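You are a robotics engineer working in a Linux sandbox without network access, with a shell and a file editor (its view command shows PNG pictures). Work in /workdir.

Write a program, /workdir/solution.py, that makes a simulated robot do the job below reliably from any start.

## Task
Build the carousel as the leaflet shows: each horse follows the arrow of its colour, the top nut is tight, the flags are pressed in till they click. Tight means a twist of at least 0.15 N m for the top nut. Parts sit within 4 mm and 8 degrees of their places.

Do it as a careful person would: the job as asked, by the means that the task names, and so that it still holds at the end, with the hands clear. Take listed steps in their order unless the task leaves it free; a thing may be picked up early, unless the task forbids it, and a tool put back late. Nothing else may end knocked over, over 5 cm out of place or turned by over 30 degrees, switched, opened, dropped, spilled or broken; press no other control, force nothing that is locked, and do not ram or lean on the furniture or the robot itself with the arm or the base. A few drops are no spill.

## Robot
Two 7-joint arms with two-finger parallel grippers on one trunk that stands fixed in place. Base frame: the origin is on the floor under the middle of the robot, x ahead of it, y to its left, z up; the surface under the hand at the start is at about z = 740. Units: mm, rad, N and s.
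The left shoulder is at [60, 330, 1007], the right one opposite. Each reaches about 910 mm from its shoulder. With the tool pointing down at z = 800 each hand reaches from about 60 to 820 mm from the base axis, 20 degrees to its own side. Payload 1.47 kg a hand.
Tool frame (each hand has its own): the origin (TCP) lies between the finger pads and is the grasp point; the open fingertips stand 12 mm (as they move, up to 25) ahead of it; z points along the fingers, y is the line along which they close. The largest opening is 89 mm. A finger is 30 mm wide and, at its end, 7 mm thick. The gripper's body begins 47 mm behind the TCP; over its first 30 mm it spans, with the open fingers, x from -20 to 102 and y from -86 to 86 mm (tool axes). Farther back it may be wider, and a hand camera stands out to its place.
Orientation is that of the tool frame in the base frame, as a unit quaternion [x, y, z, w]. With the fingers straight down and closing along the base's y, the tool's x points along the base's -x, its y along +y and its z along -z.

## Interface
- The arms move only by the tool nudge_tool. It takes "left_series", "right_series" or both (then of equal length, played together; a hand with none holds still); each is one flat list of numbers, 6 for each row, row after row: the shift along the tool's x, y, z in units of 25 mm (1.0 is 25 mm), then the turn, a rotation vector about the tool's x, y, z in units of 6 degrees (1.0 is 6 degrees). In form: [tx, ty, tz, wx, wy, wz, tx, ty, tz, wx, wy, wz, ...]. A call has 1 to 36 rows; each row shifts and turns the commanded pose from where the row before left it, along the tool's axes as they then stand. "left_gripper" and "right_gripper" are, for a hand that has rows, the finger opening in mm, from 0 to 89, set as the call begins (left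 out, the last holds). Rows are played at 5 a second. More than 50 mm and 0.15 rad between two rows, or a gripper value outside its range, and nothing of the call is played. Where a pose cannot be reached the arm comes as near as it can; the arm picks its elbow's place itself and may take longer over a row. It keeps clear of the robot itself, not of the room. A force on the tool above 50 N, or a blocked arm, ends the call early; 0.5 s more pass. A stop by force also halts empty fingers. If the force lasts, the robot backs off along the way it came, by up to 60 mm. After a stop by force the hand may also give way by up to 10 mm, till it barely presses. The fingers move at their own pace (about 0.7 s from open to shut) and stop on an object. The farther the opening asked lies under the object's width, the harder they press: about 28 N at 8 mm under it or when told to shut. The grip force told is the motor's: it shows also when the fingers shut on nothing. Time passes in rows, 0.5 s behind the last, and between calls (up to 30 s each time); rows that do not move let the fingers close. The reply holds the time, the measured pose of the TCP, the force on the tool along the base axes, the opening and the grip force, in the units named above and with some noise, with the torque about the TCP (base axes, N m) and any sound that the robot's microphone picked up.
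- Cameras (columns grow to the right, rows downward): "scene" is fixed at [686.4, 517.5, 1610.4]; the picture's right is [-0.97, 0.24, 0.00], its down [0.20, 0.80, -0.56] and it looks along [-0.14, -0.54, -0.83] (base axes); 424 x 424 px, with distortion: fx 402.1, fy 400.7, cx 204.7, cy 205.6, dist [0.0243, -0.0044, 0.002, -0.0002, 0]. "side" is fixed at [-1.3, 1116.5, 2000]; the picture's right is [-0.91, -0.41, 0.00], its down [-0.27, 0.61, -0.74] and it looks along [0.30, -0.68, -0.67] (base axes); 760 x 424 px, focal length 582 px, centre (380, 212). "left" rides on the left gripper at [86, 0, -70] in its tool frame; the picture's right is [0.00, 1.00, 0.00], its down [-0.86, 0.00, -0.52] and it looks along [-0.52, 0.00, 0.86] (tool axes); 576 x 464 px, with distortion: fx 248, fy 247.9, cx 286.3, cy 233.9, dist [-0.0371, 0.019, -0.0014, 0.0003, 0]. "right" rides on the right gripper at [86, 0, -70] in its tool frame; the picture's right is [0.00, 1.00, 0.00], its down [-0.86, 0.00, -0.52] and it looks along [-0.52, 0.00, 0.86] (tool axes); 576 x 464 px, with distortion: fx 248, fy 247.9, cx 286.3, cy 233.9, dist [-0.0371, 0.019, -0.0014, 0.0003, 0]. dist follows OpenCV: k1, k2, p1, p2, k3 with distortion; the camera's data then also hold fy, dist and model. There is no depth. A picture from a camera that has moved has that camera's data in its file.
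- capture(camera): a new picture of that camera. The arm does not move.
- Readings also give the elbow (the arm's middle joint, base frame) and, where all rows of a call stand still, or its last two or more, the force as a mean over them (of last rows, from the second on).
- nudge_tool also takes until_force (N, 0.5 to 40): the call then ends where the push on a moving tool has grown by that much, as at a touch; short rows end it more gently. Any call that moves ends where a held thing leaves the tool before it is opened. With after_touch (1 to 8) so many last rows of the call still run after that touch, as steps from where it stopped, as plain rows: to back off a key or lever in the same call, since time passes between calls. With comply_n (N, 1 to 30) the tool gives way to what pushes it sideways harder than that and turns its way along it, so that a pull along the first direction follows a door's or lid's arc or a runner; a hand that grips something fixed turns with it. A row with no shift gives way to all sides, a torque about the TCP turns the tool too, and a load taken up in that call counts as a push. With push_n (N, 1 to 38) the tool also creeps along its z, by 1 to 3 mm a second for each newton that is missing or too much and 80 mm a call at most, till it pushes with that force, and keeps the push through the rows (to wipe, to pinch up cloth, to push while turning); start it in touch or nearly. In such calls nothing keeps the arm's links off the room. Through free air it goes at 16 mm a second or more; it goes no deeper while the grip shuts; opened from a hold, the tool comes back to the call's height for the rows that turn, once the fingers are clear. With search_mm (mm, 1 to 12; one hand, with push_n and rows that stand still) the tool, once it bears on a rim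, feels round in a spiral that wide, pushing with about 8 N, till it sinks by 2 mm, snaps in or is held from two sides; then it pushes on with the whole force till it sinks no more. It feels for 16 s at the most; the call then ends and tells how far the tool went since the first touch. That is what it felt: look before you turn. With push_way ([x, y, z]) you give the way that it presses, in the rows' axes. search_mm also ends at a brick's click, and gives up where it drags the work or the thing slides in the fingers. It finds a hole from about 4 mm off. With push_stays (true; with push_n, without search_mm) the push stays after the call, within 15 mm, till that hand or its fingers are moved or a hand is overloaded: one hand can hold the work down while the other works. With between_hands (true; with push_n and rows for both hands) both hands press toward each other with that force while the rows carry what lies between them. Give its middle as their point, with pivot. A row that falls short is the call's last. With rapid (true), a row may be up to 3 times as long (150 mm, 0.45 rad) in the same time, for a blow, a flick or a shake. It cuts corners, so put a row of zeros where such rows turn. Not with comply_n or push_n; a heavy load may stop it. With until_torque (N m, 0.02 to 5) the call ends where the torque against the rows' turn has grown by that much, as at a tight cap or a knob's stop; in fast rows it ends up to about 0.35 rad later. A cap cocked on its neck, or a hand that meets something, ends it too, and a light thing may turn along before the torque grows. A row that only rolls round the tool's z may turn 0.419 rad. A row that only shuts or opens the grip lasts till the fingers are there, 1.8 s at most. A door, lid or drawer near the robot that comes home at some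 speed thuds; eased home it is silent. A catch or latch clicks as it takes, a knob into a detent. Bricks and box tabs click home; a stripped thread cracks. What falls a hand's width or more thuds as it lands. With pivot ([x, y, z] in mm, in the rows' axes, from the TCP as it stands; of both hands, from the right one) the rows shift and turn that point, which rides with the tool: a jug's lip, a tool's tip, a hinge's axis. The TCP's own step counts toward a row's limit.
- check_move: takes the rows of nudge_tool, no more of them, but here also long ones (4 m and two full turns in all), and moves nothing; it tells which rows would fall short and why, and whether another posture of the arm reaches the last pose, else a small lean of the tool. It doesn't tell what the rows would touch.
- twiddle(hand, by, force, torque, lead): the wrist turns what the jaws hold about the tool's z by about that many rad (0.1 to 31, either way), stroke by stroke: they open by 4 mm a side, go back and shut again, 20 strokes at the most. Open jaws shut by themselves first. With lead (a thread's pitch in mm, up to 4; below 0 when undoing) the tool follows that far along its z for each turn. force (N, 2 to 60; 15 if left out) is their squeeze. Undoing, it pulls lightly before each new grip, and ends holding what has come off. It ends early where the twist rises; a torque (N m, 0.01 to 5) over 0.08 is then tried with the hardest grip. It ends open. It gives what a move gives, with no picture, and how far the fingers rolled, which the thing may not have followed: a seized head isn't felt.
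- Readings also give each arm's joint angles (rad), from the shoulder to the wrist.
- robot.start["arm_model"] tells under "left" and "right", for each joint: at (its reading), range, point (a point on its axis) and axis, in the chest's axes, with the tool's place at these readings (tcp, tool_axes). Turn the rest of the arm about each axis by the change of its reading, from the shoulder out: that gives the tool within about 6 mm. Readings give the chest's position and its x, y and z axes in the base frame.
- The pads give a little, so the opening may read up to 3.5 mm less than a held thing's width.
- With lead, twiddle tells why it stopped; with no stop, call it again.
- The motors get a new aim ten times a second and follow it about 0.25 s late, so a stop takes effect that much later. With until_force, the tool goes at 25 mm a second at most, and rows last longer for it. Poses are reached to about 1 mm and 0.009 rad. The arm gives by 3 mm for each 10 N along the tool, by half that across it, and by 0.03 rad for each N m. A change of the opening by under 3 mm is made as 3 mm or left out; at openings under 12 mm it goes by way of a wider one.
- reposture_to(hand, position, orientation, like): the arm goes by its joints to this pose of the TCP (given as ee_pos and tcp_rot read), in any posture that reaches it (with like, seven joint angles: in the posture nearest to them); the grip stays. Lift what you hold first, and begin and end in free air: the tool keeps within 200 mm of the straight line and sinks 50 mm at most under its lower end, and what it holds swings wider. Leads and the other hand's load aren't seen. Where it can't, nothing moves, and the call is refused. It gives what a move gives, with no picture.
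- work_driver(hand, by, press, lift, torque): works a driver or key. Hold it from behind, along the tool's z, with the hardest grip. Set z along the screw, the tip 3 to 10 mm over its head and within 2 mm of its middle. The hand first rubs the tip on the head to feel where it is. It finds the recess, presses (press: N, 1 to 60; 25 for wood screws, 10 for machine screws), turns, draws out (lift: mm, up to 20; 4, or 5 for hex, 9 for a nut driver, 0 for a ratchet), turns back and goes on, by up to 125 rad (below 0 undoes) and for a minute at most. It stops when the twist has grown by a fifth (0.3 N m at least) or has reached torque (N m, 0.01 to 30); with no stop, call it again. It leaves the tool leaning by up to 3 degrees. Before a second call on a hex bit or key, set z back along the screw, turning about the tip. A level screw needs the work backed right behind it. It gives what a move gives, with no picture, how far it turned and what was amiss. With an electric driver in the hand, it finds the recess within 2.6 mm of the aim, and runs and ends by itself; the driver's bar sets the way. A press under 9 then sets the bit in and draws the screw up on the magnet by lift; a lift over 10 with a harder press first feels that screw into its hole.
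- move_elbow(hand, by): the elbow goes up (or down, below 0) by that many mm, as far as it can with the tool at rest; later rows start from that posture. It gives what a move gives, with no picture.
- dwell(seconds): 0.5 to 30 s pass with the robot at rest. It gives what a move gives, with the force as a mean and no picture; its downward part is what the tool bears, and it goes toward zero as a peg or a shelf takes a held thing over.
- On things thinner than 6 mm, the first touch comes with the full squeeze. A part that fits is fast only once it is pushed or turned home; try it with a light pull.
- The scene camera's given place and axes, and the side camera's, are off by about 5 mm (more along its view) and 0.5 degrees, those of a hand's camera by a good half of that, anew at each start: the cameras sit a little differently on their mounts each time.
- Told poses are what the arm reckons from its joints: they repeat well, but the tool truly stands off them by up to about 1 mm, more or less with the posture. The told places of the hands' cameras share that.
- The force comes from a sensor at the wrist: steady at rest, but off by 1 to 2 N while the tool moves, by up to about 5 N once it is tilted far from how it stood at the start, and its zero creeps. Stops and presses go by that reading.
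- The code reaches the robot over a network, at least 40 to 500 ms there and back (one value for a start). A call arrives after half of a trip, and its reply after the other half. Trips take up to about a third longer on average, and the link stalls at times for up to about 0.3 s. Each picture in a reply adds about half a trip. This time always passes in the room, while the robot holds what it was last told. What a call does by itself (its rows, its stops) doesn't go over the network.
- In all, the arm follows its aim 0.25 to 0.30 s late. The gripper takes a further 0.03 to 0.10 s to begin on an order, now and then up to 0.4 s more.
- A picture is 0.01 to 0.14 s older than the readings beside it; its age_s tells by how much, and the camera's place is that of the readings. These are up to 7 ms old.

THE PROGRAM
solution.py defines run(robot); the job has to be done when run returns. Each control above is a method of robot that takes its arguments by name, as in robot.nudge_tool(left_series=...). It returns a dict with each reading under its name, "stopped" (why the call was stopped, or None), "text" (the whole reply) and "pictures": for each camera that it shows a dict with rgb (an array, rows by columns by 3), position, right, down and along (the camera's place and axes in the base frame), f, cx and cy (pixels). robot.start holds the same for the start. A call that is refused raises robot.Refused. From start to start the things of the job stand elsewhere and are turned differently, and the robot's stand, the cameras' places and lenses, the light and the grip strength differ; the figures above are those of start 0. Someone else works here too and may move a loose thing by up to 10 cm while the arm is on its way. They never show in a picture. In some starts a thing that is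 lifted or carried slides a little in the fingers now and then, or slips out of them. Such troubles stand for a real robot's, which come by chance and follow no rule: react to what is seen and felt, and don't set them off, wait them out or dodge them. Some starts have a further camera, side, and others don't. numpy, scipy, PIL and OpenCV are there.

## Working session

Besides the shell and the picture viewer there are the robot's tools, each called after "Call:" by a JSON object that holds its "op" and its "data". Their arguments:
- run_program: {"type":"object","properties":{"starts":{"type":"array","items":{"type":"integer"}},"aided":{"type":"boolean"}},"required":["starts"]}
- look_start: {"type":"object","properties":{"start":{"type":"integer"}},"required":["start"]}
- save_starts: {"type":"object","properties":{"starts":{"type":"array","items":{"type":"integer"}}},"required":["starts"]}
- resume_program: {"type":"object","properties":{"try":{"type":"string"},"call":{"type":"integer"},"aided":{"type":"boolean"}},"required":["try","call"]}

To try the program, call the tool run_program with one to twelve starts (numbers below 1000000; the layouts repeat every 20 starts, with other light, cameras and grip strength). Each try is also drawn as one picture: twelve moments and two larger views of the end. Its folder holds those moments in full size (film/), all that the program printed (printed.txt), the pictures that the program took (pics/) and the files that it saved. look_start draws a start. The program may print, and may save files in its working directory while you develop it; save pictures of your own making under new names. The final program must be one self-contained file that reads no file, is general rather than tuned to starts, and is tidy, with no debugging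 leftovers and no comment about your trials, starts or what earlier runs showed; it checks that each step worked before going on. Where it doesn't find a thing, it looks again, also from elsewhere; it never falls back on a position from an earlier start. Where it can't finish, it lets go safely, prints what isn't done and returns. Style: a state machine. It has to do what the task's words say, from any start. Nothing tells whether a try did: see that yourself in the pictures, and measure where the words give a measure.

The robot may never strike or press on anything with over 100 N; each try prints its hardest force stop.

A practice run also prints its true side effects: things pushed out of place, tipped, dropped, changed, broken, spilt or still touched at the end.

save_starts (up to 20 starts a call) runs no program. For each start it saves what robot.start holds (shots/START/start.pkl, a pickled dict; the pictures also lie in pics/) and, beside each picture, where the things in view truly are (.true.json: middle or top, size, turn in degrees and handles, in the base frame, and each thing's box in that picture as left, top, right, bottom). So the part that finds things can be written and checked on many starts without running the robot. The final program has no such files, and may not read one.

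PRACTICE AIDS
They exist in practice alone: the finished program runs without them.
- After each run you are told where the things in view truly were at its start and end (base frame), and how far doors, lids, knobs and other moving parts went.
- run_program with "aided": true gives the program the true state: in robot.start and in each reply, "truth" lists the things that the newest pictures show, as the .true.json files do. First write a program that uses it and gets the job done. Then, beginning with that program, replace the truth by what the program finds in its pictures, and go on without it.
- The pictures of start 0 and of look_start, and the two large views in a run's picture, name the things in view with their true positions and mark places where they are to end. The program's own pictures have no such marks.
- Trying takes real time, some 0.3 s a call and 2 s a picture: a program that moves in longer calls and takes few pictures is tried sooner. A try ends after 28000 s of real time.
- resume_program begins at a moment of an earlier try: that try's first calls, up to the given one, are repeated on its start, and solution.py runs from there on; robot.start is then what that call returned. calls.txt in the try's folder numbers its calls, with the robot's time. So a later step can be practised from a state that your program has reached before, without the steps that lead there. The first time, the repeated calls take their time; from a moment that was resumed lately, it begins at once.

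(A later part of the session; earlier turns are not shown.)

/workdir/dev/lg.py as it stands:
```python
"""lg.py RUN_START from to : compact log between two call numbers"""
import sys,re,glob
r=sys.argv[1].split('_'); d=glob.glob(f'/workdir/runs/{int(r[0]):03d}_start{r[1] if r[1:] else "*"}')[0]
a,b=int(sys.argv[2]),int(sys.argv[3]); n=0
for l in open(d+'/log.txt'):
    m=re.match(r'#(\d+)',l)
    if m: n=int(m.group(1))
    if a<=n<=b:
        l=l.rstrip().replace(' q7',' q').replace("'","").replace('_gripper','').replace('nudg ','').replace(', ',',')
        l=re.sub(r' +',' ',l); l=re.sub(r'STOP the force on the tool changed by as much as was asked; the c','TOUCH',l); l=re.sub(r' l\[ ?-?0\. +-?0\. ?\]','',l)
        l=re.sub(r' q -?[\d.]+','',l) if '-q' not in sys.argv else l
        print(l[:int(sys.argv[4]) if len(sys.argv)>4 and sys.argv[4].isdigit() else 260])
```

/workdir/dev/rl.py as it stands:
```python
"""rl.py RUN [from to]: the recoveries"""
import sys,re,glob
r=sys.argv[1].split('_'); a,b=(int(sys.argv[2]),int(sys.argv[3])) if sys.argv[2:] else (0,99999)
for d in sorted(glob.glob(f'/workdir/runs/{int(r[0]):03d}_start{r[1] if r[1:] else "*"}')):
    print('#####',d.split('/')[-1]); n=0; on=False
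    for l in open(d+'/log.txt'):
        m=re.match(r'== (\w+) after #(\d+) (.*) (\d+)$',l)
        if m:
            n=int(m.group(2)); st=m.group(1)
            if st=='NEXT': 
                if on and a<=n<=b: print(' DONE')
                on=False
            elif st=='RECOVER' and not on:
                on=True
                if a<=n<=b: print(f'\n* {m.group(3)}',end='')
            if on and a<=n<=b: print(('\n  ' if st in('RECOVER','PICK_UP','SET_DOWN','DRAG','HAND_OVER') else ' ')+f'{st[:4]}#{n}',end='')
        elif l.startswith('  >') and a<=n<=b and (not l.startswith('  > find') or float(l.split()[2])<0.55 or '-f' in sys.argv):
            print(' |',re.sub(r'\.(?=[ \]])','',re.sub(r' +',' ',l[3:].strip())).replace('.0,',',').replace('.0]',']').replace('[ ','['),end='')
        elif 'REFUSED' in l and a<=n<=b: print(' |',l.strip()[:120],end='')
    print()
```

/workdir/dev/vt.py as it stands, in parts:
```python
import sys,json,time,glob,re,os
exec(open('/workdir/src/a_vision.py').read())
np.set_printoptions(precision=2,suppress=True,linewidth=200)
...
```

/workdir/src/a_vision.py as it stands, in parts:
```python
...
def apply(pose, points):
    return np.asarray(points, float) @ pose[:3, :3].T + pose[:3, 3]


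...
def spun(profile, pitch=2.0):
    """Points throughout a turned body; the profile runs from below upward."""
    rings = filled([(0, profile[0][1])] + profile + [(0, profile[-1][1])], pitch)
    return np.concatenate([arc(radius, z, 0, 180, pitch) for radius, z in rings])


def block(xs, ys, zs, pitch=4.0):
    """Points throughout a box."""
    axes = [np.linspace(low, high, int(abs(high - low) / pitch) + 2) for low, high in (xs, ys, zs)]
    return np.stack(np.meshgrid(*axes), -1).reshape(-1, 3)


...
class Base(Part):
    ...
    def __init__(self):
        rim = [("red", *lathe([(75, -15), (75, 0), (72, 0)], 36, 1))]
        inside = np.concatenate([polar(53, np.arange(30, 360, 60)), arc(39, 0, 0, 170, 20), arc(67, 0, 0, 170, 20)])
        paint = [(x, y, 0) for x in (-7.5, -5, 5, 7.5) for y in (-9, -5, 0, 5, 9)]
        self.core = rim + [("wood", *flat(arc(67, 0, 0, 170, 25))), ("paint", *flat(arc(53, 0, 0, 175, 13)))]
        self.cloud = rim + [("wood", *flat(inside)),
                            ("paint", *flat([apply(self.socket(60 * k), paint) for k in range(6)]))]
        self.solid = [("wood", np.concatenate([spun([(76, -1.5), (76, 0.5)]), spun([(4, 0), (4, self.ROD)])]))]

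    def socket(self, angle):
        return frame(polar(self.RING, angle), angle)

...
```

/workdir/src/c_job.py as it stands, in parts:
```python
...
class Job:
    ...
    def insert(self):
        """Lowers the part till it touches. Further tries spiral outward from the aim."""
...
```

```bash
cd /workdir; sed -n 401,760p src/c_job.py; cat dev/mk.py dev/tail.py dev/x9.py dev/inject.py dev/rs.sh
```

```text
                self.arm.travel(pose)
                seen = sightings(self.arm.look(), BASE, TABLE + 28, 6)
                if seen:
                    return seen[0][1]
        raise Trouble("the base is not to be seen")

    def next(self):
        """Chooses the nearest of the step's parts, and the arm for it."""
        if not self.steps:
            return State.FINISH
        step, poses = self.step, self.loose.get(self.step.part)
        if not poses:
            return State.SURVEY
        poses.sort(key=lambda pose: apart(pose, self.base))
        self.found = step.home = poses.pop(0)
        step.arm = self.nearest_arms(step.home)[0]
        return State.APPROACH

    def survey(self):
        """Looks the table over for the parts that are still to be fitted."""
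        attempt = self.step.count("find", 4) - 1
        views = []
        for arm in sorted(self.arms, key=lambda arm: arm is not self.arm):
            self.use(arm)
            for pose in self.lookouts(attempt):
                arm.travel(pose)
                views.append(arm.look())
        wanted = [step.part for step in self.steps]
        taken, self.loose = [(BASE.RADIUS, self.base)], {}
        for part in (DISC, ROOF, COLUMN, HORSES["pink"], HORSES["teal"], NUT, HORSES["white"], FLAG):
            if part not in wanted:
                continue
            rated = []
            for view in views:
                for _, pose in sightings(view, part, self.board + part.rest):
                    if all(apart(pose, other) > 12 for _, other in rated):
                        middle = pose[:3, 3] + 0.5 * part.height * UP
                        seeing = [view] + [other for other in views if other is not view and other.faces(middle)
                                           and apart(other.eye, pose) < 260]
                        pose = climb(seeing, part, pose, 3, 180)[1]
                        rated.append((np.mean([score(other, part, pose) for other in seeing]), pose))
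            self.loose[part] = []
            for value, pose in sorted(rated, key=lambda item: -item[0]):
                free = all(apart(pose, other) > radius + 0.5 * part.radius for radius, other in taken)
                if free and value > 0.8 * part.least and len(self.loose[part]) < wanted.count(part):
                    self.loose[part].append(pose)
                    taken.append((part.radius, pose))
        if self.stands is None and any(self.loose.values()):
            self.stands = stands([(part, pose) for part, poses in self.loose.items() for pose in poses])
        return State.NEXT

    def approach(self):
        """Goes over the part and sights it from close by."""
        self.use(self.step.arm)
        arm, pose = self.arm, self.found
        for _ in range(5):
            hover = self.hover_at(pose)
            if apart(hover, arm.aim) < 30 and abs(wrap(yaw_of(hover) - yaw_of(arm.aim))) < 30:
                arm.sweep(hover)
            elif not arm.travel(hover, opening=self.step.part.width + 14):
                break
            pose = self.sight(arm.look(), pose)
            if pose is None:
                break
            better = self.hover_at(pose)
            if apart(better, hover) < 5 and abs(wrap(yaw_of(better) - yaw_of(hover))) < 15:
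                self.found = pose
                return State.GRASP
        return State.RECOVER

    def grasp(self):
        step, arm = self.step, self.arm
        part, attempt = step.part, step.count("take", 10)
        level, tool = arm.aim[2, 3], self.tool_at(self.found)
        arm.sweep(shifted(tool, (level - tool[2, 3]) * UP), opening=part.width + 14)
        pose = None if arm.move(tool, pace=5, until_force=6) else self.sight(arm.look(), self.found, 0)
        if pose is not None and apart(pose, self.found) < 4:
            if apart(self.tool_at(pose), arm.pose) > 0.8:
                arm.move(shifted(tool, (pose - self.found)[:3, 3]))
            if abs(arm.grip(0) - part.width) < min(3.5, part.width - 2):
                self.grip = np.linalg.inv(arm.pose) @ pose
                self.grip[1, 3] = 0
                if not step.on_rod:
                    self.grip[:3, :3] = upright((0, 0, 0), step.facing)[:3, :3].T
                self.taken, step.felt = self.grip.copy(), False
                if part is NUT and self.seated(pose):
                    return State.TIGHTEN
                arm.lift(32, pace=8)
                return State.CARRY
            arm.grip(part.width + 14)
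        arm.lift(level - arm.aim[2, 3])
        return State.APPROACH if attempt % 2 else State.RECOVER

    def carry(self):
        """Brings the part over its seat, clear of all that stands on the way."""
        step, arm = self.step, self.arm
        step.count("carry", 10)
        tallest = step.seat[2, 3] + step.part.height if not step.on_rod else step.mouth
        for clearance in (15, 10) if step.part is FLAG else (30, 20, 12):
            high = self.tool_for(tallest + clearance) @ frame((-55 * step.on_rod, 0, 0))
            if arm.posture(high) is not None:
                break
        arm.lift((high - arm.aim)[2, 3])
        self.check_hold()
        arm.sweep(high, by=[] if step.on_rod else self.detour(arm.aim[:3, 3], high[:3, 3]))
        if apart(arm.pose, high) > 25:
            return State.CARRY
        before, view = self.base, arm.look()
        self.check_hold()
        if not self.locate(view):
            raise Trouble("the carousel is not to be seen")
        self.measure_grip(view)
        return State.AIM if apart(before, self.base) < 8 else State.CARRY

    def aim(self):
        """Sights the part against its seat from close over it, till a new look changes nothing."""
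        step, arm = self.step, self.arm
        for _ in range(3):
            if arm.move(self.tool_for(step.mouth + step.gap), pace=5, until_force=TOUCH):
                return State.CARRY
            before, view = self.base, arm.look()
            self.check_hold()
            self.locate(view)
            self.measure_grip(view)
            if apart(before, self.base) > 8:
                return State.CARRY
            if np.linalg.norm((self.tool_for(step.mouth + step.gap) - arm.pose)[:3, 3] * [1, 1, 0.3]) < 1.5:
                break
        return State.INSERT

    def insert(self):
        """Lowers the part till it touches. Further tries spiral outward from the aim."""
        step, arm = self.step, self.arm
        part, attempt = step.part, step.count("fit", 12)
        end = {NUT: step.mouth - 5, COLUMN: BASE.ROD + 9 - PALM - self.grip[2, 3]}.get(part, step.seat[2, 3])
        above = shifted(self.tool_for(step.mouth + 3), polar(0.6 * np.sqrt(attempt - 1), 137.5 * attempt))
        if not arm.move(above, pace=5, until_force=TOUCH):
            arm.trim(above, self.grip[:3, 3])
            pace, force = (5, TOUCH) if step.on_rod else (3, 2 * TOUCH)
            arm.lift(end - step.mouth - 6, pace=pace, until_force=force)
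        self.check_hold()
        early = self.height - step.mouth
        if early > 2:
            self.taken[2, 3] = self.grip[2, 3] = self.grip[2, 3] + early
        elif self.gone_home():
            return State.TIGHTEN if part is NUT else State.RELEASE
        arm.lift(step.mouth + step.gap - self.height, pace=10)
        return State.AIM if attempt % 4 else State.CARRY

    def gone_home(self):
        """Tells whether the part has entered its mate. A peg on the rim feels for the hole first."""
        step, arm, touched = self.step, self.arm, self.height
        if step.on_rod:
            return touched < step.mouth - (3 if step.part is NUT else 10)
        if step.part is not FLAG:
            if touched > step.seat[2, 3] + 2:
                arm.press(10, search_mm=3)
            return self.height < 0.5 * step.seat[2, 3]
        told = arm.press(26, search_mm=3)
        if "it sank" in told and "snap" not in told:
            return "snap" in arm.press(34, rows=15) or self.height < touched - 6
        return "snap" in told

    def pin(self, arm):
        """Presses the platform's edge to the mat with the other hand's shut fingers. Gives the way back."""
        angle = yaw_of(self.base) + 60 * round((120 * arm.outward - yaw_of(self.base)) / 60)
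        sideways = upright((0, 0, 0), angle + 180) @ turned((0, 72, 0))

        def corner_at(radius, height):
            return shifted(sideways, self.base[:3, 3] + polar(radius, angle, height) - apply(sideways, (-15, 0, FINGERS)))

        way = [corner_at(190, 130), corner_at(110, 10), corner_at(70.5, 10)]
        arm.grip(6)
        if not arm.jump(way[0]) or arm.move(way[1], pace=25) or arm.move(way[2], pace=5, until_force=4):
            raise Trouble("the other hand does not get to the base")
        arm.move(corner_at(70.5, -8), pace=2, until_force=3)
        arm.press(15, rows=10, push_way=(-UP @ sideways[:3, :3]).tolist(), push_stays=True)
        return way[::-1]

    def draw_up(self, zero):
        """Turns the nut on in short steps. Tells whether it then holds the twist."""
        twist = 0.0
        for _ in range(8):
            if twist > FIRM or self.arm.roll_room(1) < 8:
                break
            self.arm.screw(8, spin=4)
            twist = self.arm.reading("moment")[2] - zero
        return twist > SNUG

    def tighten(self):
        """Runs the nut down in long strokes of the wrist, while the other hand holds the base."""
        arm, helper = self.arm, next(other for other in self.arms if other is not self.arm)
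        centre, lowest = apply(self.held, NUT.hold * UP), (self.base @ self.step.seat)[2, 3] + NUT.hold
        arm.aim, zero = arm.pose, arm.reading("moment")[2]
        way_back = self.pin(helper)
        try:
            for _ in range(16):
                angle = arm.roll_room(1)
                sink = np.clip(centre[2] - lowest, 0, PITCH * angle / 360)
                if arm.screw(angle, sink, until_torque=SNUG) and self.draw_up(zero):
                    return State.RELEASE
                centre[2] -= sink
                arm.grip(NUT.width + 14)
                arm.screw(-arm.roll_room(-1))
                arm.aim = arm.pose
                arm.move(upright(centre, yaw_of(arm.aim)))
                if abs(arm.grip(0) - NUT.width) > 3.5:
                    raise Slipped
            self.grip = None
            raise Trouble("the top nut does not get tight")
        finally:
            helper.aim = helper.pose
            helper.lift(12, pace=4)
            helper.move(*way_back[1:], pace=20)
            helper.jump(helper.home)

    def release(self):
        part, arm = self.step.part, self.arm
        arm.grip(part.width + 11)
        arm.lift(part.height + FINGERS - part.hold + 25 + (60 if part is COLUMN else 0), pace=15)
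        self.grip, self.step.felt = None, True
        return State.CHECK

    def check(self):
        """Looks whether the part sits where it belongs; if in doubt, from another side too."""
        step, arm = self.step, self.arm
        for attempt in range(3):
            if attempt:
                arm.sweep(arm.above(shifted(arm.aim, 0, 50 * arm.outward * UP)))
            view = arm.look()
            self.locate(view)
            seat = self.base @ step.seat
            value, pose = climb([view], step.part, seat, 6, 12)
            if value > 0.7 * step.part.least and apart(pose, seat) < 4.5:
                break
        else:
            return State.RECOVER
        if step.part is DISC:
            pose = max((fit(view, DISC.outline, guess, (1, 1, 1, 0, 0, 3)) for guess in (seat, pose)),
                       key=lambda result: result[1])[0]
        return self.book(pose)

    def recover(self):
        """Looks for a part that is not where it should be, and chooses the way to get it back."""
        step, part = self.step, self.step.part
        step.count("get back", 12)
        self.grip = None
        pose = self.hunt(self.arm.pose[:3, 3])
        if pose is None:
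            return State.SURVEY
        self.found, seat = self.settled(pose), self.base @ step.seat
        if self.seated(self.found):
            true = part not in (NUT, FLAG) and abs(wrap(yaw_of(pose) - yaw_of(seat), part.period)) < 5
            if step.felt or true or part is COLUMN:
                return self.book(seat)
        return State.APPROACH if self.ready(self.found) else State.PICK_UP

    def pick_up(self):
        """Takes a part that has fallen over, or stands where it cannot be taken as from its rack."""
        step = self.step
        pinch = None if step.missed[1:] else self.plan_pinch(self.found) or self.plan_pinch(self.found, rough=True)
        if pinch is None:
            return State.DRAG
        arm = pinch.arm
        self.use(arm)
        step.missed.append(pinch.tool)
        back = [shifted(pinch.tool, length * pinch.way + height * UP) for length, height in ((12, 0), (30, 0), (30, 80))]
        if not arm.travel(back[2], opening=pinch.opening):
            return State.PICK_UP
        floor = min(lowest(step.part, self.found), self.board)
        grazing = apply(pinch.tool, hand(pinch.opening))[:, 2].min() < floor + 3
        if not arm.move(back[1], back[0], pace=8, until_force=TOUCH):
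            if arm.move(shifted(pinch.tool, -12 * grazing * pinch.way), pace=2, until_force=2.5):
                arm.lift(0.8)
        if (arm.pose - pinch.tool)[2, 3] < 12 and 2 < arm.grip(0) < pinch.width + 3.5:
            self.grip = np.linalg.inv(pinch.tool) @ self.found
            self.rights = pinch.rights and arm.reading("opening") > pinch.width - 3.5
            step.felt, step.missed = False, []
            arm.move(*back[1:], pace=8)
            return State.HAND_OVER if self.rights and step.part.slender else State.SET_DOWN
        arm.grip(pinch.opening)
        arm.move(*back[1:], pace=15)
        return State.RECOVER

    def set_down(self):
        """Stands the part on a free place. From a pinch that does not allow it, lays it there instead."""
        arm = self.arm
        self.check_hold()
        if not any(arm.travel(shifted(tool, 110 * UP), top=self.step.top) for tool in self.lay_downs()):
            raise Trouble(f"there is no room to set the {self.step.part.name} down")
        if not arm.lift(-98, pace=8, until_force=TOUCH):
            arm.lift(-22, pace=2, until_force=2.5)
        arm.grip(min(89, arm.reading("opening") + 15))
        arm.move(arm.aim @ frame(-45 * UP), pace=10)
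        arm.lift(90)
        return State.RECOVER

    def hand_over(self):
        """Passes a part that is too slender to be stood up to the hand that is to fit it."""
        giver, taker, width = self.arm, self.step.arm, self.step.part.width
        side, grip = np.sign(self.grip[0, 2]), np.linalg.inv(self.tool_at(frame(2 * UP)))
        self.rights = False
        for turn in (0, 20, -20, 40, -40):
            tool = upright(MEETING, 90 * side * taker.outward + turn) @ turned((0, 60 * side, 0))
            other = tool @ self.grip @ np.linalg.inv(grip)
            if taker.reaches(other) and giver.travel(tool):
                break
        else:
            return State.SET_DOWN
        self.check_hold()
        other = giver.pose @ self.grip @ np.linalg.inv(grip)
        if taker.travel(other @ frame(-60 * UP)):
            if not taker.move(other, pace=5, opening=24, until_force=TOUCH) and 2 < taker.grip(0) < width + 3.5:
                giver.grip(26)
                giver.move(giver.aim @ frame(-120 * UP), pace=15)
                self.use(taker)
                self.found, self.grip, self.taken = self.step.home, grip, grip.copy()
                return State.CARRY
            taker.grip(24)
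            taker.move(other @ frame(-90 * UP), pace=15)
        self.use(giver)
        return State.SET_DOWN

    def drag(self):
        """Draws a part that the fingers cannot straddle into the open, under their shut tips."""
        self.step.missed = []
        for tool, shift, arm in self.drags(self.step.count("draw out", 8) - 1):
            self.use(arm)
            if arm.travel(shifted(tool, 110 * UP), opening=0):
                break
        else:
            raise Trouble(f"the {self.step.part.name} lies where the fingers do not get at it")
        if arm.lift(-90, pace=8, until_force=TOUCH) or arm.lift(-40, pace=2, until_force=2.5):
            arm.move(shifted(arm.aim, shift), pace=3, push_n=3, push_way=(-UP @ tool[:3, :3]).tolist(), until_force=12)
        arm.aim = arm.pose
        arm.lift(110, pace=15)
        return State.RECOVER


def run(robot):
    Job(robot).run()
"""mk.py [final] | [run call] [--stop EXPR] [--extra file]"""
import sys,glob,pickle,base64
a=sys.argv[1:]; s=''.join(open(f).read() for f in sorted(glob.glob('/workdir/src/*.py')))
if a[:1]!=['final']:
    s+=open('/workdir/dev/tail.py').read()
    if a and not a[0].startswith('--'):
        r=a[0].split('_'); d=glob.glob(f'/workdir/runs/{int(r[0]):03d}_start{r[1] if r[1:] else "*"}')[0]; st=pickle.load(open(d+'/states.pkl','rb')); n=int(a[1])
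        s+=f'RESUME = ({n}, "{base64.b64encode(st[max(k for k in st if k<=n)]).decode()}")\n'; print(d)
    if '--stop' in a: s+=f'STOP = lambda name, job: {a[a.index("--stop")+1]}\n'
    if '--extra' in a: s+=open(a[a.index('--extra')+1]).read()
open('/workdir/solution.py','w').write(s); compile(s,'s','exec'); print(len(s.split('\n')),'lines')


# ======== DEV TAIL
import pickle, io, base64, time, traceback
np.set_printoptions(precision=2, suppress=True, linewidth=220)
_LOG = open("log.txt", "w"); _N = [0]; _FITS = []; _SEEN = {}; _TRUTH = []; _STATE = [None]; _HUNTS = []; _VIEWS = []
def log(*a): print(*a, file=_LOG, flush=True)
def P(p): return f"{p[:3,3]} y{yaw_of(p):.1f} l{np.degrees(p[:2,2])}"
_PARTS = {p.name: p for p in (BASE, COLUMN, DISC, ROOF, NUT, FLAG, *HORSES.values())}
_call = Link.call
def _logged(self, control, **k):
    try:
        r = _call(self, control, **k)
    except Exception as e:
        log("REFUSED", control, e); raise
    _N[0] += 1
    h = k.get("hand") or k.get("camera") or ("left" if "left_series" in k else "right")
    if control == "capture":
        log(f"#{_N[0]} PIC {h}")
        if "truth" in r and JOB[0].steps:
            j = JOB[0]; at = j.arm.pose[:3, 3]
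            _TRUTH.extend(r["truth"])
            for t in r["truth"]:
                c = t.get("centre") or t.get("top")
                if apart(c, at) < 45 and _STATE[0] != "RECOVER": log("      T", t["name"], c, t.get("yaw"), t.get("tilt"))
            for t in r["truth"]:
                c = np.array(t.get("centre") or t.get("top")); seen = _SEEN.setdefault(t["name"], [])
                if min([np.linalg.norm(c - o) for o in seen] + [999]) > 12:
                    if _N[0] > 30 and apart(c, at) > 45 and apart(c, j.base) > 80: log("      MOVED", t["name"], c, t.get("yaw"), t.get("tilt"))
                    if c[2] < 830: seen.append(c)
    else:
        R = Rotation.from_quat(r[h + "_tcp_rot"]).as_matrix()
        o = {a: b for a, b in k.items() if not a.endswith("series") and a not in ("hand", "position", "orientation", "like", "push_way")}
        x = [e for e in r["text"].split("\n") if "joints allow" not in e and not e.startswith(("left_", "right_", "chest", "time_s", "stops so", "stopped in", "truth"))]
        log(f"#{_N[0]} {r['time_s']} {control[:4]} {h[0]} n{len(k.get(h + '_series', [])) // 6}", o or "", r[h + "_ee_pos"], f"b{bearing(R[:, 0]):.1f}", np.degrees(-R[:2, 2]).round(1), "F", r[h + "_contact_force"], "Mz", r[h + "_moment"][2], "op", r[h + "_opening"],
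            "q7", r[h + "_joint angles"][6], ("STOP " + r["stopped"][r["stopped"].find("):") + 3:][:60]) if r["stopped"] else "", x or "")
    return r
Link.call = _logged
_fit, _climb = fit, climb
def fit(view, outline, pose, doubt, prior=None, pivot=None):
    p, k = _fit(view, outline, pose, doubt, prior, pivot)
    name = outline.__self__.name
    if traceback.extract_stack(limit=2)[0].name in ("measure_grip", "locate", "<listcomp>", "straighten"):
        _TRIED.append((k, name, p, view.camera)); return p, k
    log("   fit", name, k, P(p), "d", (p - pose)[:3, 3]); _FITS.append((_N[0], name, p, view.camera, k))
    return p, k
def climb(views, part, pose, reach, swing):
    v, p = _climb(views, part, pose, reach, swing)
    if traceback.extract_stack(limit=2)[0].name not in ("search", "survey", "locate"):
        log("   climb", part.name, round(v, 2), P(p), "d", (p - pose)[:3, 3]); _FITS.append((_N[0], part.name, p, views[0].camera, -v))
    return v, p
_TRIED = []
def _multi(fn, get):
    f = getattr(Job, fn)
    def g(self, view, **k):
        _TRIED.clear(); before = get(self); r = f(self, view, **k); p = get(self)
        ks = [t[0] for t in _TRIED]; m = min(_TRIED, key=lambda t: np.abs(t[2] - p).sum())
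        extra = f"grip {self.grip[:3,3]} sw {np.degrees(self.grip[:2,2])}" if fn == "measure_grip" else r
        log("  ", fn, m[1], m[0], f"(first {ks[0]} max {max(ks)})", P(p), "d", (p - before)[:3, 3], extra); _FITS.append((_N[0], m[1], p, view.camera, m[0]))
        return r
    setattr(Job, fn, g)
_multi("measure_grip", lambda j: j.held); _multi("locate", lambda j: j.base @ j.marker[1])
def _ax(p): return f"{p[:3,3].round()} ax{np.degrees(np.arccos(min(1, p[2,2]))):.0f}@{bearing(p[:3,2]):.0f} y{yaw_of(p):.0f}"
def _tl(t): return f"{t[:3,3].round()} tilt{lean_of(t):.0f}@{bearing(-t[:3,2]):.0f} cam{yaw_of(t):.0f}"
def _after(cls, fn, say):
    f = getattr(cls, fn)
    def g(self, *a, **k):
        t = time.process_time(); r = f(self, *a, **k); s = say(self, r, *a)
        if s: log("  >", fn, s, f"{time.process_time() - t:.0f}s")
        return r
    setattr(cls, fn, g)
def _hulled(h, r, *a):
    name = {"column": "striped column", "roof": "striped roof", "flag": "flag peg"}.get(h.part.name, h.part.name)
    c = apply(r[1], (7 * (h.part is FLAG), 0, h.part.height / 2))
    tr = [t for t in _TRUTH[-150:][::-1] if t["name"] == name and all(k is not h.part or apart(t["centre"], p) > 10 or t.get("tilt", 0) > 5 for k, p in h.known)]
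    t = tr[0] if tr else None
    _HUNTS.append(dict(n=_N[0], part=h.part.name, known=[(k.name, p) for k, p in h.known], views=_VIEWS[-len(h.sights):], share=r[0], pose=r[1], truth=t, board=JOB[0].board)); pickle.dump(_HUNTS, open("hunts.pkl", "wb"))
    return f"{r[0]:.2f} {_ax(r[1])}" + (f" TRUE {t['centre']} tilt {t.get('tilt', 0)} err {(c - t['centre']).round()}" if t else "")
_after(Hull, "add", lambda h, r, v, place: _VIEWS.append((_N[0], v.camera, JOB[0].arm.cast, place)))
_after(Hull, "find", _hulled); _after(Hull, "refine", _hulled)
_after(Job, "settled", lambda j, r, p: _ax(r))
_after(Job, "plan_pinch", lambda j, r, p: _STATE[0] == "PICK_UP" and (f"{r.arm.side} {_tl(r.tool)} m{r.merit:.0f} w{r.width} op{r.opening} rights {r.rights}" if r else "NONE"))
_after(Arm, "travel", lambda a, r, p: _STATE[0] in ("SET_DOWN", "DRAG", "PICK_UP", "HAND_OVER") and f"{r} {_tl(p)}")
class _Pk(pickle.Pickler):
    def persistent_id(s, o):
        if isinstance(o, Part): return "P" + o.name
        if isinstance(o, Link): return "L"
        if isinstance(o, Arm): return "A" + o.side
        if o is Step: return "S"
JOB = [None]; _STATES = {}
def _dump(job, name):
    f = io.BytesIO(); _Pk(f).dump((name, {k: v for k, v in job.__dict__.items() if k != "steps"}, [s.__dict__ for s in job.steps or []], [a.__dict__ for a in job.arms]))
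    _STATES[_N[0]] = f.getvalue(); pickle.dump(_STATES, open("states.pkl", "wb")); pickle.dump(_FITS, open("fits.pkl", "wb"))
def _wrap(name):
    f = getattr(Job, name.lower())
    def g(self):
        _STATE[0] = name; _dump(self, name); log(f"== {name} after #{_N[0]}", self.step.part.name if self.steps else "", len(self.steps or []))
        if STOP and self.steps is not None and STOP(name, self): raise SystemExit
        r = f(self)
        if name == "SURVEY":
            for p, l in self.loose.items(): log("   ", p.name, [(round(q[0, 3]), round(q[1, 3]), round(yaw_of(q))) for q in l])
        if name == "CALIBRATE" and self.base is not None:
            log("   ", P(self.base))
            for a in self.arms: log("    cast", a.side, a.cast, "mount", a.mount, "offset", a.offset)
        return r
    setattr(Job, name.lower(), g)
for _s in State:
    if hasattr(Job, _s.name.lower()): _wrap(_s.name)
RESUME = STOP = None
def run(robot):
    t = time.time()
    try:
        if RESUME is None:
            JOB[0] = job = Job(robot); PATCH(job); job.run()
        else:
            _N[0] = RESUME[0]; link = Link(robot); arms = {s: Arm.__new__(Arm) for s in ("right", "left")}
            class U(pickle.Unpickler):
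                def persistent_load(s, i): return _PARTS[i[1:]] if i[0] == "P" else link if i == "L" else Step if i == "S" else arms[i[1:]]
            name, d, steps, ad = U(io.BytesIO(base64.b64decode(RESUME[1]))).load()
            JOB[0] = job = Job.__new__(Job); job.__dict__.update(d); job.rights = d.get("rights", d.get("erects")); job.steps = []
            for s in steps:
                job.steps.append(Step(s["part"], s["seat"])); job.steps[-1].__dict__.update(s)
            for a in ad: arms[a["side"]].__dict__.update(a)
            for a in job.arms:
                if np.abs(a.aim - a.pose).max() > 5: a.aim = a.pose
            PATCH(job)
            job.run(State[name])
    except SystemExit:
        print("dev stop")
    finally:
        pickle.dump(_FITS, open("fits.pkl", "wb")); print("calls", _N[0], "real", round(time.time() - t), "sim", JOB[0].link.readings["time_s"])
def PATCH(job): pass

import random
def inject(job, wanted, seed=0):
    """Opens the fingers part-way through the first carry of the wanted steps."""
    rng = random.Random(seed + int(abs(job.link.robot.start["left_ee_pos"][0]) * 10))
    carry, move = Job.carry, Arm.move
    def carry2(self):
        if self.step.tries["dropped"] or not wanted(self): return carry(self)
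        self.step.tries["dropped"] = 1
        def move2(arm, *poses, **k):
            if len(poses) < 3: return move(arm, *poses, **k)
            Arm.move = move
            i = rng.randrange(1, len(poses) - 1)
            move(arm, *poses[:i], **k); log("   INJECT at", arm.pose[:3, 3])
            move(arm, *poses[i:i + 3], opening=self.step.part.width + 6, **k)
            arm.grip(0); raise Slipped
        Arm.move = move2
        try: return carry(self)
        finally: Arm.move = move
    Job.carry = carry2
def skipping(job):
    """On Trouble: let go, drop the step and go on."""
    for name in ("pick_up", "set_down", "hand_over", "drag", "recover", "survey", "grasp", "carry", "insert"):
        def g(self, f=getattr(Job, name)):
            try: return f(self)
            except Trouble as t:
                log("  > TROUBLE", t); print("TROUBLE", t); self.let_go(); self.grip = None; self.steps.pop(0); return State.NEXT
        setattr(Job, name, g)
def PATCH(job):
    inject(job, lambda j: isinstance(j.step.part, Horse)); skipping(job)

import random
def inject(job, wanted, seed=0):
    """Opens the fingers part-way through the first carry of the wanted steps."""
    rng = random.Random(seed + int(abs(job.link.robot.start["left_ee_pos"][0]) * 10))
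    carry, move = Job.carry, Arm.move
    def carry2(self):
        if self.step.tries["dropped"] or not wanted(self): return carry(self)
        self.step.tries["dropped"] = 1
        def move2(arm, *poses, **k):
            if len(poses) < 3: return move(arm, *poses, **k)
            Arm.move = move
            i = rng.randrange(1, len(poses) - 1)
            move(arm, *poses[:i], **k); log("   INJECT at", arm.pose[:3, 3])
            move(arm, *poses[i:i + 3], opening=self.step.part.width + 6, **k)
            arm.grip(0); raise Slipped
        Arm.move = move2
        try: return carry(self)
        finally: Arm.move = move
    Job.carry = carry2
python3 dev/rl.py "$@" | sed -e 's/ | travel True \[370 -\?400 1000\] tilt0@-180 cam-\?90 .s//g' -e 's/ | settled [^|]*//' -e 's/ [0-9]*s\b//g' -e 's/travel True/->/g' -e 's/plan_pinch //g' -e 's/refine //' -e 's/REFUSED reposture_to it found no way there; nothing moved | travel False[^|]*/REF /g' | cut -c1-300
```

```bash
cd /workdir; cat dev/ed.py; python3 - <<'E'
import sys; sys.path.insert(0,'dev')
s=open('src/a_vision.py').read()
old='''        self.solid = [("wood", np.concatenate([spun([(76, -1.5), (76, 0.5)]), spun([(4, 0), (4, self.ROD)])]))]
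'''
new='''        rod, patch = spun([(4, 0), (4, self.ROD)]), block((-9, 9), (-16, 16), (0, 0), 2)
        self.points = np.concatenate([spun([(76, -1.5), (76, 0.5)]), rod])
        self.solid = [("wood", rod), ("paint", np.concatenate([apply(self.socket(60 * k), patch) for k in range(6)]))]
'''
assert old in s
open('src/a_vision.py','w').write(s.replace(old,new))
E
python3 dev/lg.py 27_6 85 130 200 | grep -v " T " | head -80; ls runs/027_start6
```

```text
def sub(f,a,b):
    s=open(f).read(); assert s.count(a)==1,(f,a,s.count(a)); open(f,'w').write(s.replace(a,b))
def between(f,a,b,new):
    s=open(f).read(); assert s.count(a)==1,(f,a,s.count(a)); i=s.index(a); j=s.index(b,i+1) if b else len(s); open(f,'w').write(s[:i]+new+s[j:])
A,A2,B,C=('/workdir/src/'+f for f in ('a_vision.py','a_vision2.py','b_arm.py','c_job.py'))
#85 241.8 l n2 {left: 0.0} [611.8,176.7,792.6] b40.5 [1.5 1. ] F [-0.6,-0.3,-0.1] Mz -0.01 op 6.0
#86 245.6 l n14 [611.7,177.2,903.2] b40.6 [1.4 1.1] F [-0.3,-0.2,-0.4] Mz 0.0 op 6.0
== SET_DOWN after #86 white horse 15
#87 251.4 l n5 [611.5,177.2,1080.1] b40.5 [1.5 1. ] F [0.0,-0.4,-0.3] Mz -0.01 op 6.0
#88 256.2 repo l n0 [444.3,-68.9,1079.1] b-176.8 [-14.9 -0.9] F [-0.4,-0.3,-0.8] Mz 0.01 op 6.0
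#89 258.1 l n5 [444.1,-69.4,885.7] b-176.8 [-14.9 -0.8] F [0.4,0.1,-0.4] Mz -0.02 op 6.0
 > travel True [445. -69. 886.] tilt15@-177 cam-177 0s
#90 262.9 l n13 {until_force: 3.5} [444.1,-68.9,787.2] b-176.7 [-14.9 -0.9] F [0.0,-0.4,-0.4] Mz 0.0 op 6.0
#91 265.3 l n11 {until_force: 2.5} [443.9,-68.9,776.5] b-176.7 [-14.9 -0.9] F [0.0,-0.1,0.0] Mz -0.01 op 6.0 TOUCH
#92 266.8 l n2 {left: 21.0} [444.0,-68.8,776.9] b-176.8 [-14.9 -0.8] F [0.2,0.0,1.0] Mz 0.0 op 20.8
#93 268.7 l n5 [432.1,-68.9,820.0] b-176.7 [-14.9 -0.9] F [0.1,0.0,-0.9] Mz -0.02 op 20.8
#94 270.2 l n3 [432.2,-69.8,910.5] b-176.8 [-14.9 -0.8] F [0.2,-0.4,-0.6] Mz 0.0 op 20.8
== RECOVER after #94 white horse 15
#95 271.8 l n3 [432.6,-69.9,1000.0] b-176.8 [-14.9 -0.8] F [-0.2,-0.1,0.0] Mz -0.01 op 20.8
#96 276.9 repo l n0 [370.3,400.0,999.7] b89.9 [-0.2 0. ] F [0.0,-0.3,-0.2] Mz -0.01 op 20.8
#97 278.6 r n2 {right: 89.0} [370.1,-399.9,999.8] b-90.2 [-0. -0.] F [0.1,0.1,0.0] Mz 0.0 op 88.9
#98 284.0 repo r n0 [373.7,-53.5,994.7] b-174.9 [-14.7 -1.2] F [0.0,0.0,0.2] Mz 0.0 op 88.9
#99 PIC right
 MOVED white horse [499. -65. 753.] 94.0 90
#100 287.3 repo r n0 [451.1,-72.4,995.1] b94.6 [ 0.9 -10. ] F [-0.1,-0.2,-0.2] Mz -0.01 op 88.9
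#101 PIC right
#102 291.4 repo r n0 [447.9,-97.9,994.7] b4.8 [ 0. -0.2] F [0.0,0.0,0.1] Mz 0.0 op 88.9
#103 PIC right
#104 295.6 repo r n0 [400.3,-77.0,995.3] b-85.0 [-0.8 10. ] F [0.1,-0.1,0.0] Mz 0.0 op 88.9
#105 PIC right
 > find 0.88 [550. -63. 760.] ax96@-176 y94 TRUE [499.0,-65.0,753.0] tilt 90 err [ 1. -1. 2.] 11s
#106 308.5 r n2 {right: 89.0} [400.6,-76.7,995.3] b-85.0 [-0.8 10. ] F [0.2,-0.1,0.1] Mz 0.0 op 88.9
#107 314.1 repo r n0 [425.9,20.4,995.1] b141.1 [-11.4 9.2] F [-0.1,-0.3,0.1] Mz 0.02 op 88.9
#108 PIC right
#109 317.2 repo r n0 [552.4,-38.0,994.6] b50.9 [-6.3 -7.8] F [-0.3,-0.1,-0.1] Mz 0.0 op 88.9
#110 PIC right
#111 321.0 repo r n0 [541.8,-138.9,995.6] b-38.9 [-0.1 0. ] F [0.2,0.1,0.2] Mz 0.0 op 88.9
#112 PIC right
#113 325.0 repo r n0 [438.8,-99.4,994.7] b-129.1 [6.4 7.7] F [0.3,0.0,0.0] Mz -0.01 op 88.9
#114 PIC right
 > refine 0.89 [551. -63. 756.] ax91@-177 y93 TRUE [499.0,-65.0,753.0] tilt 90 err [ 1. -1. 2.] 5s
 > settled [551. -63. 754.] ax90@-177 y93 0s
== PICK_UP after #114 white horse 15
 > plan_pinch left [456. -68. 778.] tilt45@-177 cam3 m32 w6 op20 rights True 7s
#115 340.3 repo r n0 [369.8,-400.1,999.7] b-90.2 [0. 0.2] F [0.0,0.0,0.0] Mz 0.0 op 88.9
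 > travel True [ 370. -400. 1000.] tilt0@-180 cam-90 0s
#116 343.0 repo l n0 [455.4,-68.5,999.7] b3.0 [-40.5 -2.7] F [0.0,-0.5,-0.3] Mz 0.02 op 20.8
#117 344.5 l n3 {left: 20.0} [455.3,-68.9,887.5] b3.2 [-40.6 -2.6] F [0.4,-0.7,-0.4] Mz 0.05 op 20.8
 > travel True [456. -68. 888.] tilt45@-177 cam3 0s
#118 349.5 l n13 {until_force: 3.5} [455.9,-68.2,789.1] b3.2 [-40.6 -2.6] F [0.3,-0.1,0.0] Mz -0.01 op 20.8
#119 352.0 l n12 {until_force: 2.5} [455.3,-68.9,777.7] b3.1 [-40.6 -2.5] F [-0.2,-0.2,0.4] Mz 0.02 op 20.8 TOUCH
#120 353.1 l n1 [456.0,-68.3,778.7] b3.2 [-40.5 -2.7] F [0.1,-0.4,-0.3] Mz 0.02 op 20.8
#121 354.8 l n2 {left: 0.0} [456.0,-68.4,778.7] b3.1 [-40.5 -2.5] F [0.2,-0.5,-0.5] Mz 0.03 op 6.0
#122 358.5 l n14 [456.2,-67.0,888.3] b3.4 [-40.3 -2.3] F [0.1,-0.5,-0.2] Mz 0.02 op 6.0
== SET_DOWN after #122 white horse 15
#123 363.2 l n5 [456.6,-66.8,1080.1] b3.1 [-40.3 -2.2] F [0.1,-0.1,-0.3] Mz -0.01 op 6.0
#124 368.4 repo l n0 [479.9,-79.0,1079.3] b-147.0 [-34. -22.] F [-0.1,-0.8,-0.3] Mz 0.04 op 6.0
#125 370.2 l n4 [479.9,-78.9,955.6] b-146.9 [-34. -22.] F [0.1,-0.5,-0.2] Mz 0.03 op 6.0
 > travel True [480. -79. 956.] tilt45@-147 cam-147 0s
#126 375.0 l n13 {until_force: 3.5} [480.4,-78.6,858.2] b-147.0 [-34. -22.] F [-0.3,-0.9,0.2] Mz 0.05 op 6.0
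#127 PIC left
#128 377.0 l n1 [479.5,-78.9,857.9] b-146.9 [-32.2 -20.7] F [0.3,-0.3,-0.1] Mz 0.03 op 6.0
 > straighten [37,18,36,36,20,36,20,15,30] [503.37 -62.61 763.72] y-56.9 l[-2.29 -1.86] true ([502.0,-65.0,815.0],0) 0s
#129 379.6 l n11 {until_force: 2.5} [480.2,-78.8,844.9] b-146.9 [-32.3 -20.6] F [0.3,-0.9,0.2] Mz 0.03 op 6.0 TOUCH
#130 381.2 l n2 {left: 21.0} [480.2,-78.8,844.8] b-147.3 [-32.1 -20.9] F [-0.2,-0.7,-0.6] Mz 0.03 op 20.8
calls.txt
film
film.png
fits.pkl
hunts.pkl
log.txt
pics
printed.txt
solution.py
states.pkl
```

```bash
cd /workdir; python3 dev/mk.py 27_6 94 --stop "len(job.steps)<15"
```

```text
/workdir/runs/027_start6
1976 lines
```

Call:
{"op": "resume_program", "data": {"try": "runs/027_start6", "call": 94, "aided": true}}

```text
start 6: the program ran to its end; ended at 604 s after 120 calls; force stops 0; side effects: none; picture: runs/028_start6/film.png
truly, at the start (base frame, mm): striped column middle [578.0, -305.0, 793.0], turned -90.0 degrees; pink horse middle [483.0, 335.0, 800.0], turned -90.0 degrees; white horse middle [568.0, 255.0, 800.0], turned -90.0 degrees; teal horse middle [483.0, 255.0, 800.0], turned -90.0 degrees; pink horse middle [483.0, 175.0, 800.0], turned -90.0 degrees; white horse middle [568.0, 335.0, 800.0], turned -90.0 degrees; teal horse middle [568.0, 175.0, 800.0], turned -90.0 degrees; canopy disc middle [663.0, -185.0, 772.0], turned -90.0 degrees; striped roof middle [503.0, -165.0, 770.0], turned -90.0 degrees; top nut middle [488.0, -290.0, 766.0], turned 90.0 degrees; flag peg middle [658.0, 343.0, 774.0], turned -90.0 degrees; flag peg middle [658.0, 301.0, 774.0], turned -90.0 degrees; flag peg middle [658.0, 259.0, 774.0], turned -90.0 degrees; flag peg middle [658.0, 217.0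, 774.0], turned -90.0 degrees; flag peg middle [658.0, 175.0, 774.0], turned -90.0 degrees; flag peg middle [658.0, 133.0, 774.0], turned -90.0 degrees
truly, at the end (base frame, mm): striped column middle [598.0, 24.0, 812.0], turned -92.0 degrees; pink horse middle [483.0, 335.0, 800.0], turned -90.0 degrees; white horse middle [570.0, -22.0, 804.0], turned -31.0 degrees; teal horse middle [483.0, 255.0, 800.0], turned -90.0 degrees; pink horse middle [483.0, 175.0, 800.0], turned -90.0 degrees; white horse middle [568.0, 335.0, 800.0], turned -90.0 degrees; teal horse middle [570.0, 176.0, 800.0], turned -85.0 degrees; canopy disc middle [663.0, -185.0, 772.0], turned -90.0 degrees; striped roof middle [503.0, -165.0, 770.0], turned -90.0 degrees; top nut middle [488.0, -290.0, 766.0], turned 90.0 degrees; flag peg middle [658.0, 343.0, 774.0], turned -90.0 degrees; flag peg middle [658.0, 301.0, 774.0], turned -90.0 degrees; flag peg middle [658.0, 259.0, 774.0], turned -90.0 degrees; flag peg middle [658.0, 217.0, 774.0], turned -90.0 degrees; flag peg middle [658.0, 175.0, 774.0], turned -90.0 degrees; flag peg middle [658.0, 133.0, 774.0], turned -90.0 degrees
dev stop
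calls 211 real 464 sim 603.3
```

```bash
cd /workdir; sh dev/rs.sh 28; python3 dev/lg.py 28 120 220 170 | grep -v " T " | sed -n 1,200p | grep -A40 HAND_OVER | head -70; python3 dev/mk.py
```

```text
##### 028_start6

* white horse
  RECO#94 | 0.89 [552 -62 754] ax89@-177 y93 TRUE [499, -65, 753] tilt 90 err [2 -0 2]
  PICK#114 | right [464 -67 775] tilt0@3 cam3 m15 w6 op20 rights False | -> [464 -67 885] tilt0@3 cam3
  SET_#121 | -> [540 -293 885] tilt0@-96 cam84
  RECO#129 | 0.91 [550 -206 755] ax90@-97 y173 TRUE [544, -258, 753] tilt 90 err [0 1 2]
  PICK#148 | right [545 -215 782] tilt31@99 cam-102 m32 w6 op20 rights True | -> [540 -215 891] tilt31@99 cam-102
  HAND#155 | REF | REF | REF | travel False [420 0 960] tilt60@-130 cam50
  SET_#156 | -> [539 -297 889] tilt30@-96 cam84
  RECO#164 | 0.90 [538 -309 756] ax91@82 y-8 TRUE [545, -257, 753] tilt 90 err [0 -2 2]
  PICK#183 | right [539 -298 776] tilt3@172 cam82 m35 w6 op20 rights True | -> [538 -298 886] tilt3@172 cam82
  HAND#190 | -> [420 0 960] tilt60@-90 cam90 | -> [420 93 1080] tilt30@90 cam-90 CARR#198 AIM#201 INSE#203 RELE#208 CHEC#210 DONE

== HAND_OVER after #155 white horse 15
#156 442.4 r n3 [538.2,-215.4,998.5] b-101.9 [-4.9 29.5] F [0.5,-0.4,-0.5] Mz -0.02 op 6.5
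REFUSED reposture_to it found no way there; nothing moved
 > travel False [420. 0. 960.] tilt60@-90 cam90 0s
REFUSED reposture_to it found no way there; nothing moved
 > travel False [420. 0. 960.] tilt60@-70 cam110 0s
REFUSED reposture_to it found no way there; nothing moved
 > travel False [420. 0. 960.] tilt60@-110 cam70 0s
 > travel False [420. 0. 960.] tilt60@-130 cam50 0s
== SET_DOWN after #156 white horse 15
#157 453.4 r n2 [537.9,-215.1,1078.4] b-101.9 [-4.9 29.5] F [0.5,-0.6,-0.3] Mz -0.03 op 6.5
#158 459.7 repo r n0 [539.3,-297.2,1080.0] b83.9 [ -2.9 -28.5] F [-0.1,0.1,-0.2] Mz 0.0 op 6.0
#159 461.6 r n5 [539.5,-297.1,889.7] b84.0 [ -3.1 -28.4] F [-0.1,-0.1,0.0] Mz -0.01 op 6.0
 > travel True [ 539. -297. 889.] tilt30@-96 cam84 1s
#160 466.4 r n13 {until_force: 3.5} [539.5,-297.7,791.2] b83.7 [ -3. -28.5] F [0.1,0.0,-0.3] Mz 0.01 op 6.0
#161 468.8 r n11 {until_force: 2.5} [539.5,-299.4,781.0] b83.7 [ -3. -28.5] F [0.0,-0.1,0.6] Mz 0.0 op 6.0 TOUCH
#162 470.3 r n2 {right: 21.0} [539.4,-298.1,780.9] b83.8 [ -3. -28.5] F [-0.1,0.0,0.0] Mz -0.01 op 20.8
#163 472.3 r n5 [536.2,-320.2,820.0] b83.8 [ -3. -28.5] F [0.0,0.0,-0.1] Mz 0.0 op 20.8
#164 473.8 r n3 [536.2,-320.1,910.2] b83.8 [ -3. -28.3] F [0.0,-0.1,-0.4] Mz 0.0 op 20.8
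== RECOVER after #164 white horse 15
#165 475.3 r n3 [536.0,-320.7,1000.1] b83.8 [ -3. -28.5] F [0.1,0.1,-0.3] Mz 0.02 op 20.8
#166 477.0 r n2 {right: 89.0} [536.2,-320.6,1000.1] b83.8 [ -3. -28.5] F [0.1,0.1,-0.1] Mz 0.01 op 88.9
#167 480.0 repo r n0 [496.4,-274.2,994.5] b151.1 [-12.9 7.3] F [0.0,-0.2,0.1] Mz 0.0 op 88.9
#168 PIC right
#169 483.8 repo r n0 [550.6,-332.1,995.0] b61.1 [-4.8 -8.8] F [0.0,0.0,-0.1] Mz 0.01 op 88.9
#170 PIC right
#171 487.6 repo r n0 [534.0,-351.1,994.6] b-29.0 [0. 0.1] F [0.1,0.0,0.1] Mz 0.01 op 88.9
#172 PIC right
#173 491.9 repo r n0 [506.0,-308.3,994.8] b-118.7 [4.8 8.7] F [0.2,-0.2,0.0] Mz -0.01 op 88.9
#174 PIC right
 > find 0.90 [ 539. -309. 755.] ax91@82 y-8 TRUE [545.0,-257.0,753.0] tilt 90 err [ 0. -2. 1.] 8s
#175 501.9 r n2 {right: 89.0} [506.2,-308.3,994.9] b-118.7 [4.9 8.6] F [0.3,-0.2,0.0] Mz -0.01 op 88.9
#176 507.6 repo r n0 [508.6,-153.0,995.1] b118.2 [-7. 13.2] F [0.2,-0.2,0.1] Mz 0.0 op 88.9
#177 PIC right
#178 510.6 repo r n0 [602.7,-256.9,994.5] b27.8 [-8.8 -4.7] F [0.1,0.0,0.0] Mz 0.0 op 88.9
#179 PIC right
#180 514.2 repo r n0 [554.1,-345.0,994.9] b-61.8 [0.1 0.1] F [0.3,-0.1,-0.1] Mz 0.0 op 88.9
#181 PIC right
#182 518.2 repo r n0 [473.5,-267.9,994.9] b-151.9 [8.8 4.7] F [0.3,-0.1,-0.1] Mz 0.0 op 88.9
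#183 PIC right
 > refine 0.90 [ 538. -309. 756.] ax91@82 y-8 TRUE [545.0,-257.0,753.0] tilt 90 err [ 0. -2. 2.] 4s
--
== HAND_OVER after #190 white horse 15
#191 549.0 r n3 [537.3,-297.5,1000.5] b82.1 [-2.8 0.3] F [0.2,0.0,-0.2] Mz 0.0 op 6.0
#192 552.2 repo r n0 [419.9,0.3,960.2] b90.1 [ 0.2 -49.7] F [-0.1,0.0,-0.2] Mz 0.0 op 6.0
 > travel True [420. 0. 960.] tilt60@-90 cam90 0s
#193 556.5 repo l n0 [419.9,93.2,1079.7] b-89.7 [-0.1 28.4] F [0.0,-0.8,-0.7] Mz -0.02 op 20.8
 > travel True [ 420. 93. 1080.] tilt30@90 cam-90 0s
#194 559.8 l n12 {until_force: 3.5,left: 24.0} [420.0,63.0,1027.0] b-89.5 [-0. 28.4] F [0.1,-0.7,-0.5] Mz 0.0 op 23.9
#195 561.5 l n2 {left: 0.0} [420.1,63.2,1027.1] b-89.5 [-0. 28.4] F [0.0,-0.5,-0.9] Mz -0.01 op 6.0
#196 563.1 r n2 {right: 26.0} [420.1,0.1,960.1] b90.0 [ 0.3 -49.6] F [0.0,0.2,-0.1] Mz 0.01 op 26.0
#197 565.6 r n8 [420.2,-104.0,1020.0] b90.0 [ -0. -49.7] F [-0.1,0.1,-0.1] Mz 0.0 op 26.0
#198 570.7 repo r n0 [369.9,-400.0,999.4] b-89.9 [0.2 0. ] F [0.2,0.0,0.1] Mz 0.0 op 26.0
 > travel True [ 370. -400. 1000.] tilt0@-180 cam-90 0s
== CARRY after #198 white horse 15
#199 572.3 l n2 [419.3,63.5,986.5] b-89.6 [-0. 28.4] F [0.5,-1.0,-0.6] Mz -0.03 op 6.0
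#200 575.3 l n9 [571.4,-25.3,986.7] b-120.7 [ 0.2 -0. ] F [-0.1,-0.7,-0.2] Mz -0.02 op 6.0
#201 PIC left
 locate base 197 (first 197 max 198) [598.75 19.96 768.92] y-0.9 d [ 0.44 -0.31 0. ] True
 measure_grip white horse 33 (first 33 max 33) [571.92 -22.94 886.12] y-30.5 l[ 0.08 -0.62] d [0.72 2.33 0.12] grip [ -2.37 0.57 100.88] sw [ 0.54 -0.23]
== AIM after #201 white horse 15
#202 582.2 l n17 {until_force: 3.5} [570.1,-26.8,902.9] b-121.1 [-0.1 0.5] F [0.0,-1.0,-0.2] Mz -0.01 op 6.0
#203 PIC left
 locate base 185 (first 185 max 185) [598.11 20.06 768.92] y-0.8 d [-0.63 0.1 -0. ] True
 measure_grip white horse 37 (first 37 max 37) [570.88 -24.99 802.29] y-31.1 l[-0.19 -0.32] d [-0.26 0.32 -0.01] grip [ -2.51 0.96 100.88] sw [ 0.7 -0.34]
== INSERT after #203 white horse 15
#204 586.6 l n6 {until_force: 3.5} [569.5,-26.9,873.7] b-121.1 [0.3 0.7] F [0.1,-0.9,-0.7] Mz -0.01 op 6.0
#205 587.7 l n1 [570.5,-26.4,873.2] b-121.1 [0.3 0.7] F [0.0,-0.9,-0.7] Mz -0.02 op 6.0
#206 588.8 l n1 [570.9,-27.5,873.2] b-121.1 [0.3 0.7] F [-0.3,-1.0,-0.5] Mz -0.02 op 6.0
#207 590.8 l n7 {until_force: 7.0} [571.2,-27.3,867.5] b-121.1 [0.3 0.7] F [-0.4,-0.6,-0.6] Mz 0.0 op 6.0 TOUCH
1974 lines
```

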